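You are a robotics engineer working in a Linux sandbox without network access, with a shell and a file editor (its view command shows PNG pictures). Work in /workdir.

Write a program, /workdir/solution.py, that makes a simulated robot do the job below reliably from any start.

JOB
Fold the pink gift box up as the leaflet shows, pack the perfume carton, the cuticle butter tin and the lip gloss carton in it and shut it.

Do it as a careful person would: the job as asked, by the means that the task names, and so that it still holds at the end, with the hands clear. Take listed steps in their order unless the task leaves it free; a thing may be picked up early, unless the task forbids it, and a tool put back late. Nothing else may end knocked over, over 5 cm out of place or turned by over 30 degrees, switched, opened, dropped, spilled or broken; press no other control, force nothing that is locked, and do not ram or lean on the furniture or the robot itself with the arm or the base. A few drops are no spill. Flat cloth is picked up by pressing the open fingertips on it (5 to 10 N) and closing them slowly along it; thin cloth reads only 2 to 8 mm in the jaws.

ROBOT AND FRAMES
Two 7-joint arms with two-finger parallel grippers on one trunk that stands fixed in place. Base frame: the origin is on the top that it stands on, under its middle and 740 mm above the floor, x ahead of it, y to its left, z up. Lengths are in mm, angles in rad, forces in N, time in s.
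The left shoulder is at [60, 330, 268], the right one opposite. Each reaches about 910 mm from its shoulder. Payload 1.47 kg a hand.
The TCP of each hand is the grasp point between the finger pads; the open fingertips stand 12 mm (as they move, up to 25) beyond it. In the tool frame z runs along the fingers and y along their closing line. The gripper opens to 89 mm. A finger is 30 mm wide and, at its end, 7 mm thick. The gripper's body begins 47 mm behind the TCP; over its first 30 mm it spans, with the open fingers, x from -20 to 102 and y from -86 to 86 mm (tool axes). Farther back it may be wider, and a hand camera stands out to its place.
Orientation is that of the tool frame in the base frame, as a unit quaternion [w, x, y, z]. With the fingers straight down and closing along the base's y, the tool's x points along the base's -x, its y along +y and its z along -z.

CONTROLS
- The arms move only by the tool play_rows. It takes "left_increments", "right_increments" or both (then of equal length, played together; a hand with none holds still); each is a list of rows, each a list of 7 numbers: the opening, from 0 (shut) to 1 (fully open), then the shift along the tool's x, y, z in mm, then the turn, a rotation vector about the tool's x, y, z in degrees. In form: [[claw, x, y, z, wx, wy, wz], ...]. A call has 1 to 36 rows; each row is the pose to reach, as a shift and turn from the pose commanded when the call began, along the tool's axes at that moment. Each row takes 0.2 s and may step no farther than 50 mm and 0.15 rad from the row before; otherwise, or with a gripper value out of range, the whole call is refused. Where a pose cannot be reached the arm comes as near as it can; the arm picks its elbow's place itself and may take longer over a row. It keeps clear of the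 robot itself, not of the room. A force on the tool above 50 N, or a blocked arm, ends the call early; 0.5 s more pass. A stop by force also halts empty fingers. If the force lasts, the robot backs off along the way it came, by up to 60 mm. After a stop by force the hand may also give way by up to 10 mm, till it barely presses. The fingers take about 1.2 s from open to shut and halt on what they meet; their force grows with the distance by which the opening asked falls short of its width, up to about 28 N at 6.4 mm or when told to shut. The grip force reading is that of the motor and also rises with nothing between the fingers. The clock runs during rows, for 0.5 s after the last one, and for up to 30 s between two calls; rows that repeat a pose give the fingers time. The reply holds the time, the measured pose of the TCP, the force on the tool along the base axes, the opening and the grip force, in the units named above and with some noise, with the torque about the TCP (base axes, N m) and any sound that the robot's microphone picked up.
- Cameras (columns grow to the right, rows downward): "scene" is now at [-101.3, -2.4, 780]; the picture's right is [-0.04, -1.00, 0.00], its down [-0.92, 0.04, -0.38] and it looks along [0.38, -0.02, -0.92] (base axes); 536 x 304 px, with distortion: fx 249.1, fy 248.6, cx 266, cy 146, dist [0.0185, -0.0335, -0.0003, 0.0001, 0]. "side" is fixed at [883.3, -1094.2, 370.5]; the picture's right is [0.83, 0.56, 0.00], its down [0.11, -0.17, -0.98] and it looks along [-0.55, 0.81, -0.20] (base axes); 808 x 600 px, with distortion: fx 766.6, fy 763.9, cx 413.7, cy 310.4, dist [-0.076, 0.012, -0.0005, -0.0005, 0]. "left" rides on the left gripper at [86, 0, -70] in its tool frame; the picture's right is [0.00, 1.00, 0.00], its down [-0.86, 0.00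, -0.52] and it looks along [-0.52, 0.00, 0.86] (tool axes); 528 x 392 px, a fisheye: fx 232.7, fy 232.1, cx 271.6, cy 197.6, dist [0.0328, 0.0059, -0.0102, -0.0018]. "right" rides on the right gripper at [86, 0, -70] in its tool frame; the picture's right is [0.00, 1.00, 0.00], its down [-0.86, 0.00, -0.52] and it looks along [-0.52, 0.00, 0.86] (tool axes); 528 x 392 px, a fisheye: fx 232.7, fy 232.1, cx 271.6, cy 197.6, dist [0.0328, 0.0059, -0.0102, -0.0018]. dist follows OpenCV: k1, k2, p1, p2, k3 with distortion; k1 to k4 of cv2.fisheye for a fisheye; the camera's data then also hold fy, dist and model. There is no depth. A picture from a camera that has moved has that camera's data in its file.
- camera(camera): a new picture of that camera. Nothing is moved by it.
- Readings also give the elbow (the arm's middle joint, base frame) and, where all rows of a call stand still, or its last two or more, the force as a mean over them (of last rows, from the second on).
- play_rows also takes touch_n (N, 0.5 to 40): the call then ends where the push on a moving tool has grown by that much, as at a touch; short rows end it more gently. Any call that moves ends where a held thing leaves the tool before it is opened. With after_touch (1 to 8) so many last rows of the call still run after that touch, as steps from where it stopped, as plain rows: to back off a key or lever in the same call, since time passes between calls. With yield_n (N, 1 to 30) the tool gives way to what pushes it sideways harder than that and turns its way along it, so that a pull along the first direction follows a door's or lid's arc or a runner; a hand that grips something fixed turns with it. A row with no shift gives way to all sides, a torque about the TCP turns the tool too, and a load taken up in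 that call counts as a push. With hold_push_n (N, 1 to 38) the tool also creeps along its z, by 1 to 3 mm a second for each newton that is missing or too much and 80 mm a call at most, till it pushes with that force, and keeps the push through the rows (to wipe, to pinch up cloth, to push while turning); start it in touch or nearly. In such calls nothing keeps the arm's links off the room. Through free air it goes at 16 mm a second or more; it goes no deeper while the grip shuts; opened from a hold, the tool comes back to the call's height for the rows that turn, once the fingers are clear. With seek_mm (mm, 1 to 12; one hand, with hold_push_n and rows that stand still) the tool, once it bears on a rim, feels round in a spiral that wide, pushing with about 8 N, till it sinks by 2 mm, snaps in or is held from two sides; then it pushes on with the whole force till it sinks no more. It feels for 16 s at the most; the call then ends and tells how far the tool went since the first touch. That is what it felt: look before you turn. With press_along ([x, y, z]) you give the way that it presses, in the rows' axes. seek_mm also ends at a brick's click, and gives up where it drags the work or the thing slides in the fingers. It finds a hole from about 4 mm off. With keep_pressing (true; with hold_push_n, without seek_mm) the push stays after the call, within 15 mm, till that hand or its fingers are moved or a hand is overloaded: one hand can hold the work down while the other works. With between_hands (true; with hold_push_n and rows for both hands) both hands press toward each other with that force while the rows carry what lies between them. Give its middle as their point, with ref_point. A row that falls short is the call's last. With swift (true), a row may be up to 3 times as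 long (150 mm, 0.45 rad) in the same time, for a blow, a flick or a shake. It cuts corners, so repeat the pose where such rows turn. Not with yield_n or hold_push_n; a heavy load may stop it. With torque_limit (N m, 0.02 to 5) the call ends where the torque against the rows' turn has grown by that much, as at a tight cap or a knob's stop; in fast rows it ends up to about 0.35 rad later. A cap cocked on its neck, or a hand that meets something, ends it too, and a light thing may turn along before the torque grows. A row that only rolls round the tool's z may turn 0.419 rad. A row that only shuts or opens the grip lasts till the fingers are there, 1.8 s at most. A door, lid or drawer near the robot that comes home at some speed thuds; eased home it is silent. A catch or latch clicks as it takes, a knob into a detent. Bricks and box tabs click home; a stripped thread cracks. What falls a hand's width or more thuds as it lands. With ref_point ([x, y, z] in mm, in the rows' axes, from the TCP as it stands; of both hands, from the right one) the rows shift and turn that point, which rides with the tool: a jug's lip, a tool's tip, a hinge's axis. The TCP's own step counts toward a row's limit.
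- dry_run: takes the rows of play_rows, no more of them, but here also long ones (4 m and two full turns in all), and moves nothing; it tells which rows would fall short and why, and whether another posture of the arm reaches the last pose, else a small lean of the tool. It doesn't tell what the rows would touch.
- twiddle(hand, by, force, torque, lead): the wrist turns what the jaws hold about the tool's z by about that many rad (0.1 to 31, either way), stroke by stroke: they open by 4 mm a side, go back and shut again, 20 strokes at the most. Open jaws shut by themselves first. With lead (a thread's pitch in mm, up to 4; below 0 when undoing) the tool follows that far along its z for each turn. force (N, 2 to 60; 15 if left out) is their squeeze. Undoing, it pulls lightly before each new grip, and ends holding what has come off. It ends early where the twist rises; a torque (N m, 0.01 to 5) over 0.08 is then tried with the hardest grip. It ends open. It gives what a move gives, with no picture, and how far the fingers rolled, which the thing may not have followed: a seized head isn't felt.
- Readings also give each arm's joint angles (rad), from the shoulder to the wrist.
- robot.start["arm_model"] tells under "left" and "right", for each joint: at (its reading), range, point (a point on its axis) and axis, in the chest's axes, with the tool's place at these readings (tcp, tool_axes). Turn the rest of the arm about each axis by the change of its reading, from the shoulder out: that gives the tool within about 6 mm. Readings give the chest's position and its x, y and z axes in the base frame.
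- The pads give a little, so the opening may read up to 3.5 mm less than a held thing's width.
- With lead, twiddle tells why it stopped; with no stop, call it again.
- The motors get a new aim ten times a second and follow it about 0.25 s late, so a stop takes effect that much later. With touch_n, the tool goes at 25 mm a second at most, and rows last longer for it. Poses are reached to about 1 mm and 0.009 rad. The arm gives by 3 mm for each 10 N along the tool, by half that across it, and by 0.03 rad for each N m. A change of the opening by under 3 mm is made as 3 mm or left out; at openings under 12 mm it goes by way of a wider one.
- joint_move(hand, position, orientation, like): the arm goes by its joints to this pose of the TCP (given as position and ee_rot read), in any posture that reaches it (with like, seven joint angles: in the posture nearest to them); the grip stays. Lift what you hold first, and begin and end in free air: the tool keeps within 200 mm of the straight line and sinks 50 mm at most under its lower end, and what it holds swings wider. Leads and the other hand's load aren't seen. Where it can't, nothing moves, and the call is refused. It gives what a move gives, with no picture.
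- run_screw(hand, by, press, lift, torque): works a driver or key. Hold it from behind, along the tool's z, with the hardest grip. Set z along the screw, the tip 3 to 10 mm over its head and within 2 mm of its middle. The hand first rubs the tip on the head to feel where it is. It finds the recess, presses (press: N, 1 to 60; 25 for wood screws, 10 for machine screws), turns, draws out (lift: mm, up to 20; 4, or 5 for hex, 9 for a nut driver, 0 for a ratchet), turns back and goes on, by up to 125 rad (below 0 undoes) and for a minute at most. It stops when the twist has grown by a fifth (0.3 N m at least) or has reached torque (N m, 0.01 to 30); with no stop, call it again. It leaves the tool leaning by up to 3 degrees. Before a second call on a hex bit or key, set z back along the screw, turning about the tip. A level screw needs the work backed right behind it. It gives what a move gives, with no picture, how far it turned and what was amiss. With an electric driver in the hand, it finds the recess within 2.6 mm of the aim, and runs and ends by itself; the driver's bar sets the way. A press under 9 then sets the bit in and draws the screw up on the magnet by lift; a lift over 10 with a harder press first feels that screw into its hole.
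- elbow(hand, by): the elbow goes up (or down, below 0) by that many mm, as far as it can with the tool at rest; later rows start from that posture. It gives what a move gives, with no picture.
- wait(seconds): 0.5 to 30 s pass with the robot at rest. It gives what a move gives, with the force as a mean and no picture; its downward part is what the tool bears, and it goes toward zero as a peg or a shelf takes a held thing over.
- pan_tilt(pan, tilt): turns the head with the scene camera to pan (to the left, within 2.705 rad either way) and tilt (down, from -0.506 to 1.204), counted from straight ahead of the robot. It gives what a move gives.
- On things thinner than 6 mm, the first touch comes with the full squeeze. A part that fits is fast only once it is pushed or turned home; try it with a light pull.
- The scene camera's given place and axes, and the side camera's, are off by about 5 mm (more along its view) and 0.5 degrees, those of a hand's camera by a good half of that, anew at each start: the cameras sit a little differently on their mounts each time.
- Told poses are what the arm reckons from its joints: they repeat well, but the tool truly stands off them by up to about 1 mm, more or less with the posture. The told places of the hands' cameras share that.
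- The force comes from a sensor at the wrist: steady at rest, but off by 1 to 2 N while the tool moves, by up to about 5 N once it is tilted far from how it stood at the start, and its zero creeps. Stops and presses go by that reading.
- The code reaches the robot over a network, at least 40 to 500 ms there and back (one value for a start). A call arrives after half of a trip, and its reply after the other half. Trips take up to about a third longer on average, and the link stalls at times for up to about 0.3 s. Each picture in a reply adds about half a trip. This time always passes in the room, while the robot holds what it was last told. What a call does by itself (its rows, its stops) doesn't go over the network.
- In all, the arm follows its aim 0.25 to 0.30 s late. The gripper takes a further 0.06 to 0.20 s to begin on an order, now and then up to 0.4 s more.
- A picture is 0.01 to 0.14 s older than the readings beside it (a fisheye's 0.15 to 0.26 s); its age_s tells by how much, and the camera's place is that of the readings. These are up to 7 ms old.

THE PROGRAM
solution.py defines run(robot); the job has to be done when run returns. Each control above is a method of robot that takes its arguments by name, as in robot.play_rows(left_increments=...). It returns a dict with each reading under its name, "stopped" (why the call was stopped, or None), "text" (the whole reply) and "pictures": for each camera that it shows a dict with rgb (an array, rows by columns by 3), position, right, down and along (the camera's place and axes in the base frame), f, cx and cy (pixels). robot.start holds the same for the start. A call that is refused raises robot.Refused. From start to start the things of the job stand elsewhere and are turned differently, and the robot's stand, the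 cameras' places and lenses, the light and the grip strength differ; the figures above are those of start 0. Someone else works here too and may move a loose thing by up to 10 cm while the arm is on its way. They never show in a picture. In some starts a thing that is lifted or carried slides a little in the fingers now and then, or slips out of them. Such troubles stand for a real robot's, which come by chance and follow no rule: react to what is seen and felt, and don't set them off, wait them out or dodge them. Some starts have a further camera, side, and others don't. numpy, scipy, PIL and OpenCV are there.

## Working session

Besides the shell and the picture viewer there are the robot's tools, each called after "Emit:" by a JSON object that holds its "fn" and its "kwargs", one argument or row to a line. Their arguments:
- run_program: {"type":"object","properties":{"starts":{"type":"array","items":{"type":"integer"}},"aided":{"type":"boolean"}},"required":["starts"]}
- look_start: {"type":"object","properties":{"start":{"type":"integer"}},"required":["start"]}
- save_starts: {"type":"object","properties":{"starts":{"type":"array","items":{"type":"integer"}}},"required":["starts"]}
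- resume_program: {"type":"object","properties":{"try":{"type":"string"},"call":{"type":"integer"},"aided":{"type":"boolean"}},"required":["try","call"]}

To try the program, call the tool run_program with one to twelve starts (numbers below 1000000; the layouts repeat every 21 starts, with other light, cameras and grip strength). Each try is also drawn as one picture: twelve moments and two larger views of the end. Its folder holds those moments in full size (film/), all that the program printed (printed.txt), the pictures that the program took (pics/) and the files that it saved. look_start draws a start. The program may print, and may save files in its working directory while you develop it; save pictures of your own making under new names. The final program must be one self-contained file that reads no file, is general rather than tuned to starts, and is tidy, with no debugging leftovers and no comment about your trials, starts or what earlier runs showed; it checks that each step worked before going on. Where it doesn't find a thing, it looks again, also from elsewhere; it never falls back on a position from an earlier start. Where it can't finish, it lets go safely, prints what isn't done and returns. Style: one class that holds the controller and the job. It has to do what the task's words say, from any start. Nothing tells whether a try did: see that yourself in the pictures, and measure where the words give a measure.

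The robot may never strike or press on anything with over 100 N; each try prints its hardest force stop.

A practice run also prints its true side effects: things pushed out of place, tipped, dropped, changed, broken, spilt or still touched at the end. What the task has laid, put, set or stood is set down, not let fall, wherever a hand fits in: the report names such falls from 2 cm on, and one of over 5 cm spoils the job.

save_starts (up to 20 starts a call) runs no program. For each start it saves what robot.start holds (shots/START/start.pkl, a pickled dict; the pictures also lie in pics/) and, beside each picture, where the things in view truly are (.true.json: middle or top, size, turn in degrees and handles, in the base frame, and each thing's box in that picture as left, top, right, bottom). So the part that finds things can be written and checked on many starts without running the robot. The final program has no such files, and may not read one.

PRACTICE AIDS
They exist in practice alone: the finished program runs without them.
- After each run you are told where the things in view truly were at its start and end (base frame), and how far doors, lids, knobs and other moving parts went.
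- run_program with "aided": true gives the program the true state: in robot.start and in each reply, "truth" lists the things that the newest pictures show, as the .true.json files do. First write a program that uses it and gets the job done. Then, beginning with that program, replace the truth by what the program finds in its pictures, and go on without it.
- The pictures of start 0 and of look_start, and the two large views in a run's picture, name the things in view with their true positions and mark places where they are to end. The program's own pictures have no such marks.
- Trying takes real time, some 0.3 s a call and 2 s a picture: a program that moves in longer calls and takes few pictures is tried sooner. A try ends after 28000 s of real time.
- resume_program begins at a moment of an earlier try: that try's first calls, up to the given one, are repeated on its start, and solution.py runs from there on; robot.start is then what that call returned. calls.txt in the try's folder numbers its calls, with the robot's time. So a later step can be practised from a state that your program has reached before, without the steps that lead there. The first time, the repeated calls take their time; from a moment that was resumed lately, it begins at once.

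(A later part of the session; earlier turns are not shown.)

```bash
cd /workdir; ls; wc src/*.py
```

```text
__pycache__
aid.py
allv.py
build.py
cam.py
clash.py
dev.py
dry.py
ed.py
fitk.py
jl.py
job.py
kin.py
lay.py
lg.sh
meets.py
mins.py
mkenv.py
mont.py
offline.py
ops.py
pics
pv.py
reenv.py
runs
shots
sim.py
sm.py
solution.py
src
ss.py
start0
t.py
t2.py
t3.py
tab.py
topv.py
trace.py
tt.py
v
vis.py
why.py
   233   1532   9789 src/a_base.py
   188   1363   9482 src/a_bb_vision.py
    24    236   1587 src/a_c_class.py
   149    802   7491 src/b_move.py
   333   2650  21551 src/c_plan.py
   289   2118  18150 src/d_see.py
   642   4266  36391 src/e_job.py
  1858  12967 104441 total
```

```bash
cd /workdir; cat src/c_plan.py
```

```text
    # ---- Planning

    @staticmethod
    def posture(hand, pose):
        """Balls (x, y, z, radius) round an arm with its elbow up, the wrist's roll, and how strained it is."""
        p, R, shoulder = pose.p, pose.R, SHOULDER[hand]
        along = R[..., 2]
        hub = p - along * WRIST_BACK
        level = unit(cross(along, cross(Z, hub - shoulder)))
        aside = level
        for _ in range(8):
            wrist = hub - aside * WRIST_ASIDE
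            distance = np.linalg.norm(wrist - shoulder, axis=-1, keepdims=True)
            line = (wrist - shoulder) / distance
            left = unit(cross(Z, line))
            ahead = np.clip((distance ** 2 + UPPER_ARM ** 2 - FOREARM ** 2) / (2 * distance), -UPPER_ARM, UPPER_ARM)
            elbow = shoulder + line * ahead + cross(line, left) * np.sqrt(UPPER_ARM ** 2 - ahead ** 2)
            fore = unit(wrist - elbow)
            bend = fore - along * dot(fore, along)[..., None]
            aside = unit(aside + unit(bend + .12 * level) * np.sign(dot(bend, level) + .12)[..., None])
        pivot, upper = cross(aside, along), unit(elbow - shoulder)
        roll = np.degrees(np.arctan2(dot(cross(aside, R[..., 0]), -along), dot(aside, R[..., 0])))
        distance = distance[..., 0]
        strain = (shortfall(-distance, -600, 25) + shortfall(distance, 190, 20) + shortfall(-abs(roll), -140, 12)
                  + shortfall(dot(pivot, left), .6, .25) + shortfall(dot(bend, level), .3, .25)
                  + shortfall(np.linalg.norm((wrist - shoulder)[..., :2], axis=-1), 150, 25)
                  + shortfall(-abs(heading(line)), -135, 15) + shortfall(p[..., 0], 120, 110))
        half = pose.o / 2
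        tool = [(0, s * y, z, r) for s in (1, -1) for y, z, r in
                ((half + 4, 10, 16), (half + 6, -16, 19), (28 + .7 * half, -52, 25), (17, -82, 38), (17, -125, 40))]
        tool = np.array(tool + [(-42, 0, -101, 26), (92, 0, -82, 26), (55, 0, -125, 18),
                                (0, 0, -170, 44), (0, 0, -212, 45), (0, 0, -250, 45)], float)
        outside, inside = np.sign(shoulder[1]) * left, -np.sign(shoulder[1]) * pivot
        forward = dot(elbow - shoulder, cross(left, Z))[..., None] - 52
        sway = np.maximum(.15 * forward, -.35 * forward)  # The elbow may be off its plane by so much.
        links = [(wrist, 46), ((wrist + hub) / 2, 44), (wrist + 60 * inside, 42), (wrist - 70 * fore + 55 * inside, 40)]
        links += [(elbow + fore * d, 48) for d in (80, 145, 210, 280)]
        links += [(elbow, 65), (elbow + (80 + sway) * outside, 45), (elbow + (65 + sway) * outside + 70 * fore, 45)]
        links += [(shoulder + upper * d, 55) for d in (110, 175, 240)]
        links += [(shoulder - 80 * outside, 50), (shoulder - 65 * outside + 80 * upper, 46)]
        links += [(0 * p + shoulder - Z * d, 58) for d in (0, 70, 140, 210)]
        centres = np.concatenate([p[..., None, :] + tool[:, :3] @ np.swapaxes(R, -1, -2),
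                                  np.stack([centre for centre, _ in links], -2)], -2)
        radii = np.r_[tool[:, 3], [radius for _, radius in links]]
        return np.concatenate([centres, np.broadcast_to(radii[:, None], centres.shape[:-1] + (1,))], -1), roll, strain

    def arm(self, hand):
        return self.posture(hand, self.measured(hand))[0]

    @staticmethod
    def gap(a, b):
        """Least distance between two sets of balls."""
        a, b = np.float32(a), np.float32(b)
        apart = -2 * b[..., :3] @ np.swapaxes(a[..., :3], -1, -2)
        apart += dot(a[..., :3], a[..., :3])[..., None, :] + 1
        apart += dot(b[..., :3], b[..., :3])[..., None]
        np.sqrt(apart, out=apart)
        apart -= b[..., 3:]
        return (apart.min(-2) - a[..., 3]).min(-1).astype(float)

    def arm_gap(self, a, b):
        """Least distance between two arms, but for that between the two grippers."""
        return np.minimum(self.gap(a[..., 13:, :], b), self.gap(a, b[..., 13:, :]))

    @staticmethod
    def local(points, place):
        """Points of the base frame in the frame of a thing at (x, y, yaw)."""
        return (points - [place[0], place[1], 0]) @ turn(Z, place[2])

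    def off_edges(self, points):
        return (np.array(TABLE) / 2 - abs(self.local(points, self.table)[..., :2])).min(-1)

    def off_walls(self, points):
        """How far points are from the table's back and ends, where walls stand."""
        q, (length, depth) = self.local(points, self.table), TABLE
        return np.minimum(length / 2 - abs(q[..., 0]), depth / 2 - q[..., 1])

    def off_leaflet(self, points):
        width, depth, height = LEAFLET
        q = self.local(points, self.leaflet)
        slope = unit([0, depth, height])
        up = np.clip(q @ slope, 0, np.hypot(depth, height))
        nearest = np.clip(q[..., :1], -width / 2, width / 2) * X + up[..., None] * slope
        under = (q @ cross(X, slope) < 0) & (q[..., 1] < depth + 60)
        return np.where(under, abs(q[..., 0]) - width / 2, np.linalg.norm(q - nearest, axis=-1))

    def off_tray(self, points):
        beyond = abs(self.local(points, self.tray)) - [TRAY[0] / 2, TRAY[1] / 2, 24]
        return np.linalg.norm(np.maximum(beyond, 0), axis=-1) + np.minimum(beyond[..., :2].max(-1), 0) * (
            beyond[..., 2] < 0)

    def clearances(self, hand, balls):
        """Room round an arm: to the walls, the leaflet, the post, its own foot, the other arm's foot and the tray."""
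        centres, radii = balls[..., :-4, :3], balls[..., :-4, 3]
        return np.stack([(self.off_walls(centres) - radii).min(-1) - self.caution,
                         (self.off_leaflet(centres) - radii)[..., :-3].min(-1) - self.caution,
                         self.gap(balls[..., :-4, :], POST), self.gap(balls[..., :16, :], balls[..., -7:, :]),
                         self.gap(balls[..., :20, :], COLUMN[OTHER[hand]]),
                         (self.off_tray(centres[..., :16, :]) - radii[..., :16]).min(-1)], -1)

    def arm_cost(self, hand, pose, tray=True):
        """Cost of the strain on an arm and of its nearness to the room, and the balls round it."""
        balls, _, strain = self.posture(hand, pose)
        return strain + crowding(self.clearances(hand, balls)[..., :5 + tray]), balls

    def box_cost(self, points, places):
        """Cost of having the box, with these points, at these places."""
        world, feet = spread(points, places), np.vstack([grid((-75, 75), (-40, 40)), points.mean(0) + Y * 20])
        standing = world[..., points[:, 2] > 8, :]
        cost = (shortfall(self.off_edges(spread(feet, places)).min(-1), 22, 8)
                + shortfall(self.off_walls(world).min(-1), 15, 10)
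                + shortfall(self.off_leaflet(world).min(-1), 25, 12) + shortfall(self.off_tray(world).min(-1), 22, 10))
        if standing.size:
            balls = np.concatenate([standing, 0 * standing[..., :1]], -1)
            cost = cost + shortfall(self.gap(balls, np.vstack([POST[:7], COLUMN['left'][:3], COLUMN['right'][:3]])), 15, 15)
        return cost

    def card(self, radius, places=None):
        """Balls along all edges and creases of the box, where it is or at some other places."""
        if places is None:
            points = rim(BLANK, box_frames(self.box_state()))[::2]
        else:
            points = spread(box_points(self.folds), places).reshape(-1, 3)
        return np.c_[points, np.full(len(points), radius)]

    @staticmethod
    def stack(poses):
        return Pose(np.array([pose.p for pose in poses]), np.array([pose.R for pose in poses]),
                    max(pose.o for pose in poses))

    def route(self, hand, target, other=None, rounds=7):
        """The safest way found that rises, swings round the arm's own axis and comes down, and its cost.

        A way has six stations, each a radius, bearing, height, roll and tilt. The best of some plain ways are varied
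        at random for a number of rounds. `other` is the pose of the other hand, if that counts as being in the way.
        """
        start, axis, ends = self.goal[hand], SHOULDER[hand] * [1, 1, 0], []
        joint = np.degrees(self.reading[hand + '_joint angles'][6]) * (1 if hand == 'left' else -1)
        for pose, wound in ((start, joint), (target, self.posture(hand, target)[1])):
            tilt = unit(cross(-Z, pose.R[:, 2])) * np.degrees(np.arccos(np.clip(-pose.R[2, 2], -1, 1)))
            bearing = heading(pose.p - axis)
            roll = heading(Rotation.from_rotvec(-np.radians(tilt)).apply(pose.R[:, 0])) - bearing
            ends.append([np.linalg.norm((pose.p - axis)[:2]), bearing, pose.p[2], wound + wrap(roll - wound), *tilt[:2]])
        blend = np.array([np.interp(range(25), (0, 4, 8, 16, 20, 24), station) for station in np.eye(6)]).T
        card = self.card(30 if self.picked else 5)
        other = other and self.posture(OTHER[hand], other)[0]

        def poses_along(ways):
            out, bearing, z, roll, *tilt = np.moveaxis(blend @ ways, -1, 0)
            lean = Rotation.from_rotvec(np.radians(np.stack([*tilt, 0 * z], -1)).reshape(-1, 3)).as_matrix()
            return Pose(axis + np.stack([out * cos(bearing), out * sin(bearing), z], -1),
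                        lean.reshape(*z.shape, 3, 3) @ turn(Z, bearing + roll) @ aim(X), max(start.o, target.o))

        def costs_of(ways):
            poses = poses_along(ways)
            balls, _, strain = self.posture(hand, poses)
            room = [self.clearances(hand, balls), (balls[..., :16, 2] - balls[..., :16, 3]).min(-1),
                    self.gap(balls[..., :24, :], card)]
            room += [] if other is None else [self.gap(balls[..., :13, :], other[:13]), self.arm_gap(balls, other)]
            room, steps = np.dstack(room), np.linalg.norm(np.diff(poses.p, axis=1), axis=-1)
            # Near the ends, no more room is asked for than there is.
            enough = np.minimum(*(room[:, [k]] + .12 * np.linalg.norm(poses.p - poses.p[:, [k]], axis=-1)[..., None] for k in (0, -1)))
            strain -= np.maximum(*(strain[:, [k]] * np.linspace(1 + k, -k, len(blend)) for k in (0, -1)))
            cost = np.maximum(strain, 0) + crowding(room, enough) + (shortfall(self.off_edges(poses.p), 50, 40) if self.picked else 0)
            return cost.max(1) + cost.mean(1) + steps.sum(1) / 5000 + np.square(np.diff(ways[..., 3:], axis=1) / 300).sum((1, 2))
        ways = np.tile(ends[0] + np.outer((0, 0, .25, .75, 1, 1), np.subtract(ends[1], ends[0])), (28, 1, 1))
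        for way, (height, radius) in zip(ways, itertools.product((0, 140, 220, 290, 360, -110, -190), (0, 220, 320, 440))):
            way[1:5, 2] = np.maximum(way[1:5, 2], height) if height >= 0 else -height
            way[2:4, 0] = radius or way[2:4, 0]
        costs, chance = costs_of(ways), np.random.default_rng(0)
        for size in np.geomspace(1, .3, rounds):
            if costs.min() < 1:
                break
            best = np.argsort(costs)[:4]
            trials = np.repeat(ways[best], 10, 0)
            trials[:, 1:5] += size * chance.normal(0, (90, 18, 90, 35, 14, 14), (40, 4, 6)) * (chance.random((40, 4, 6)) < .3)
            ways, costs = np.vstack([ways[best], trials]), np.r_[costs[best], costs_of(trials)]
        way = poses_along(ways[costs.argmin()])
        return [Pose(way.p[k], way.R[k], target.o if k > 4 or hand in self.busy else start.o) for k in range(2, 25, 2)], costs.min()

    def stand_aside(self, hand, other, shun=None):
        """Park a hand where it is clear of the room, of the box, of some other balls and of a spot to `shun`."""
        spots = [Pose(SHOULDER[hand] * [1, 1, 0] + [out * cos(bearing), out * sin(bearing), z],
                      aim((cos(bearing), sin(bearing))), self.goal[hand].o)
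                 for bearing in range(-105, 106, 15) for out in (280, 350, 420, 490, 560) for z in (220, 290, 360, 430)]
        spots.append(self.goal[hand])
        cost, balls = self.arm_cost(hand, self.stack(spots))
        cost[-1] = 0
        gaps = np.array([(self.gap(arm, other), self.gap(arm, card)) for card in [self.card(0)] for arm in balls])
        cost = (2 * cost + shortfall(gaps, (90, 110), (35, 60)).sum(1)
                + np.linalg.norm(self.stack(spots).p - self.goal[hand].p, axis=-1) / 2000)
        if shun is not None:
            cost = cost + shortfall(np.linalg.norm(self.stack(spots).p - shun, axis=-1), 250, 100)
        best, bar = None, cost[-1] - .3
        for k in sorted(np.argsort(cost[:-1])[:14:2], key=lambda k: cost[k] + self.route(hand, spots[k], None, 0)[1] / 2)[:4]:
            if cost[k] + .7 < bar:
                route, danger = self.route(hand, spots[k], self.measured(OTHER[hand]), 5)
                if danger < 6 and danger + cost[k] < bar:
                    best, bar = (route, danger), danger + cost[k]
        if best:
            self.fly(hand, *best)

    def rate(self, ways, shapes, places, limit=np.inf):
        """Cost of a step with the box at each of these places, up to a limit, and the way and hand that work best.

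        A way has the poses of the hand that works and of the one that holds (or None), in the box frame. `shapes`
        are crease angles that the box goes through.
        """
        if len(places) > 4000:
            parts = [self.rate(ways, shapes, part, limit) for part in np.array_split(places, 2)]
            return np.r_[parts[0][0], parts[1][0]], parts[0][1] + parts[1][1]
        base = self.box_cost(np.vstack([box_points({**self.folds, **shape}) for shape in ({}, *shapes)]), places)
        base += 3 * nearness(places, self.shunned, 45, 20)
        options = list(itertools.product(ways, HANDS))
        costs, choices = np.full(len(places), float(limit)), np.zeros(len(places), int)
        for number, (way, hand) in enumerate(options):
            cost, work = base + way.get('extra', {}).get(hand, 0), way['work']
            jobs = [(OTHER[hand], pose) for pose in (backed(way['hold'], 75), way['hold'])] if way.get('hold') else []
            jobs += [(hand, work[k]) for k in sorted(set(np.linspace(0, len(work) - 1, 6).round().astype(int)))]
            jobs += [(hand, backed(work[0], 30)), (hand, backed(work[-1], 60))]
            low = [tip for _, pose in jobs for tip in [pose.p + pose.R[:, 2] * reach(pose.o)] if tip[2] < 7]
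            if low:
                cost += shortfall(self.off_edges(spread(np.array(low), places)).min(-1), 15, 8)
            alive, worst, holder = np.arange(len(places)), np.zeros(len(places)), None
            for mover, pose in jobs:
                live = (cost + worst)[alive] < costs[alive]
                alive, holder = alive[live], None if holder is None else holder[live]
                extra, balls = self.arm_cost(mover, placed(pose, places[alive]))
                if mover != hand:
                    holder = balls
                    cost[alive] += .6 * extra
                    continue
                if holder is not None:
                    extra += risk(self.arm_gap(balls, holder) - 22, 20)
                worst[alive] = np.maximum(worst[alive], extra)
            alive = alive[(cost + worst)[alive] < costs[alive]]
            costs[alive], choices[alive] = (cost + worst)[alive], number
        return costs, [options[number] for number in choices]

    def stroke_cost(self, hand, poses):
        wound = abs(np.diff(self.posture(hand, poses)[1])).max() > 150
        return self.arm_cost(hand, poses)[0].max() + 50 * wound

    def dangers(self):
        """Cost of having the box, as it is now, at each of the planner's places."""
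        points = box_points(self.folds)
        return np.minimum(np.hstack([self.box_cost(points, part) for part in np.array_split(PLACES, 12)]), CEILING)

    def wall_grips(self):
        """The grips on the front wall, each with its hand, and what they cost with the box at each of the planner's places."""
        grips = [(hand, tip_at((u, -54, 34), aim(camera), 34.)) for hand in HANDS for u in (-45, 45) for camera in (X, -X)]
        costs = np.full((len(grips), len(PLACES)), 4 * CEILING, np.float32)
        for part in np.array_split(np.flatnonzero(self.off_edges(PLACES * [1, 1, 0]) > 45), 12):
            for cost, (hand, grip) in zip(costs, grips):
                cost[part] = np.maximum(*(self.arm_cost(hand, placed(pose, PLACES[part]))[0] for pose in (grip, backed(grip, 50))))
        return grips, costs

    def carry_plan(self, ways, shapes):
        """Work out what a step costs from anywhere if the box is first slid along by its front wall, in one grip or several.

        Returns a function that gives the next slide, if the cost from there on is under a limit.
        """
        (grips, strains), dangers = self.wall_grips, self.dangers()
        arrived, free = np.full(len(PLACES), 2 * CEILING), (dangers < CEILING) & (strains.min(0) < CEILING)
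        arrived[free] = self.rate(ways, shapes, PLACES[free], 2 * CEILING)[0]
        toll = np.pad(((strains + dangers) / 6 + 50 * ~free).reshape(-1, *LATTICE, 24), [(0, 0), (1, 1), (1, 1), (0, 0)], constant_values=50)
        arrived = np.pad(arrived.reshape(*LATTICE, 24), [(1, 1), (1, 1), (0, 0)], constant_values=50)
        steps = np.indices((3, 3, 3)).reshape(3, -1).T - 1
        lengths = np.linalg.norm(steps * [.03, .03, .06], axis=1) + ~steps.any(1)
        ahead = arrived + 3 * toll
        for _ in range(70):
            stay = np.minimum(arrived, .8 + (ahead + 3 * toll).min(0)) + 3 * toll
            ahead = np.minimum(stay, toll + grey_erosion(ahead, structure=-lengths.reshape(1, 3, 3, 3), mode='wrap'))

        def next_slide(limit):
            cell = np.round((self.place - PLACES[0]) / STEPS).astype(int) + [1, 1, 0]
            cells = [cell + step for step in steps]
            options = [(ahead[(k, *cell % arrived.shape)] + self.stroke_cost(hand, placed(grip, np.array([self.place, near]))) / 2, k, n)
                       for k, (hand, grip) in enumerate(grips) for n, cell in enumerate(cells)
                       for near in [(cell - [1, 1, 0]) * STEPS + PLACES[0]]]
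            cost, k, n = min(options)
            path = [cells[n]]
            while ahead[(k, *path[-1] % arrived.shape)] < stay[(k, *path[-1] % arrived.shape)] - 1e-4 and len(path) < 70:
                path.append(path[-1] + steps[np.argmin(ahead[(k, *((path[-1] + steps) % arrived.shape).T)] + lengths)])
            path = np.vstack([self.place, (np.array(path) - [1, 1, 0]) * STEPS + PLACES[0]])
            path[1:-1] = (path[:-2] + path[1:-1] + path[2:]) / 3
            self.note('plan', 'carry', float(cost), path[-1])
            return functools.partial(self.carry, *grips[k], path) if cost < limit else None
        return next_slide

    def slide_plan(self, ways, shapes):
        """Work out what a step costs from anywhere if the flat blank is first dragged and twisted stroke by stroke.

        Returns a function that gives the next stroke, if the cost from there on is under a limit.
        """
        def read(table, places):
            table = table.reshape(*LATTICE, -1)
            at = (places - PLACES[0]) / STEPS
            return map_coordinates(np.dstack([table, table[..., :1]]), [at[..., 0], at[..., 1], at[..., 2] % table.shape[2]],
                                   order=1, cval=CEILING)

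        def efforts(places, spots, shift, twist, danger):
            stops = np.array([slid(places, spots[0], shift * part, twist * part) for part in (0, 1 / 3, 2 / 3, 1)])
            hold = [read(table, spread(spots, stops[[0, -1]])).max(0).min(-1) for table in holds]
            return stops[-1], .15 + danger(stops[1:]).max(0) * .6 + np.minimum(*hold) / 2
        points, floor, holds, visited = box_points(self.folds), PLACES[PLACES[:, 2] == 0], [], []
        for hand in HANDS:
            outward = turn(Z, heading(floor - SHOULDER[hand]) + np.array([[-50], [0], [50]])) @ aim(X)
            cost = self.arm_cost(hand, Pose(floor + 0 * outward[..., 0] + Z * 15, outward, OPEN))[0].mean(0)
            holds.append(np.minimum(cost + shortfall(self.off_edges(floor), 65, 15), CEILING))
        dangers = self.dangers()
        ahead, free = self.rate(ways, shapes, PLACES, 5)[0], dangers < CEILING
        ahead[ahead == 5] = CEILING
        strokes = [(DRAG_SPOTS, size * np.array([cos(a), sin(a), 0]), 0)
                   for size in (20, 55, 100) for a in np.arange(0, 360, 45 if size < 30 else 22.5)]
        strokes += [(spot[None], np.zeros(3), twist) for spot in TWIST_SPOTS for twist in (-45, -30, -15, 15, 30, 45)]
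        links = [efforts(PLACES[free], *stroke, functools.partial(read, dangers)) for stroke in strokes]
        for ends, cost in links * 7:
            ahead[free] = np.minimum(ahead[free], cost + read(ahead, ends))
        strokes += [(DRAG_SPOTS, shift, 0) for shift in grid(*[np.arange(-35, 36, 10)] * 2)]
        strokes += [(spot[None], np.zeros(3), twist) for spot in TWIST_SPOTS for twist in (-37, -22, -8, 8, 22, 37)]

        def next_stroke(limit):
            visited.append(self.place)
            ends, costs = map(np.array, zip(*(efforts(self.place, *stroke, functools.partial(self.box_cost, points))
                                              for stroke in strokes)))
            costs += np.minimum(read(ahead, ends), self.rate(ways, shapes, ends, CEILING)[0])
            costs += .4 * nearness(ends, visited, 22, 8)
            self.note('plan', 'slide', float(costs.min()), self.place)
            return functools.partial(self.drag, *strokes[costs.argmin()]) if costs.min() < limit else None
        return next_stroke
```

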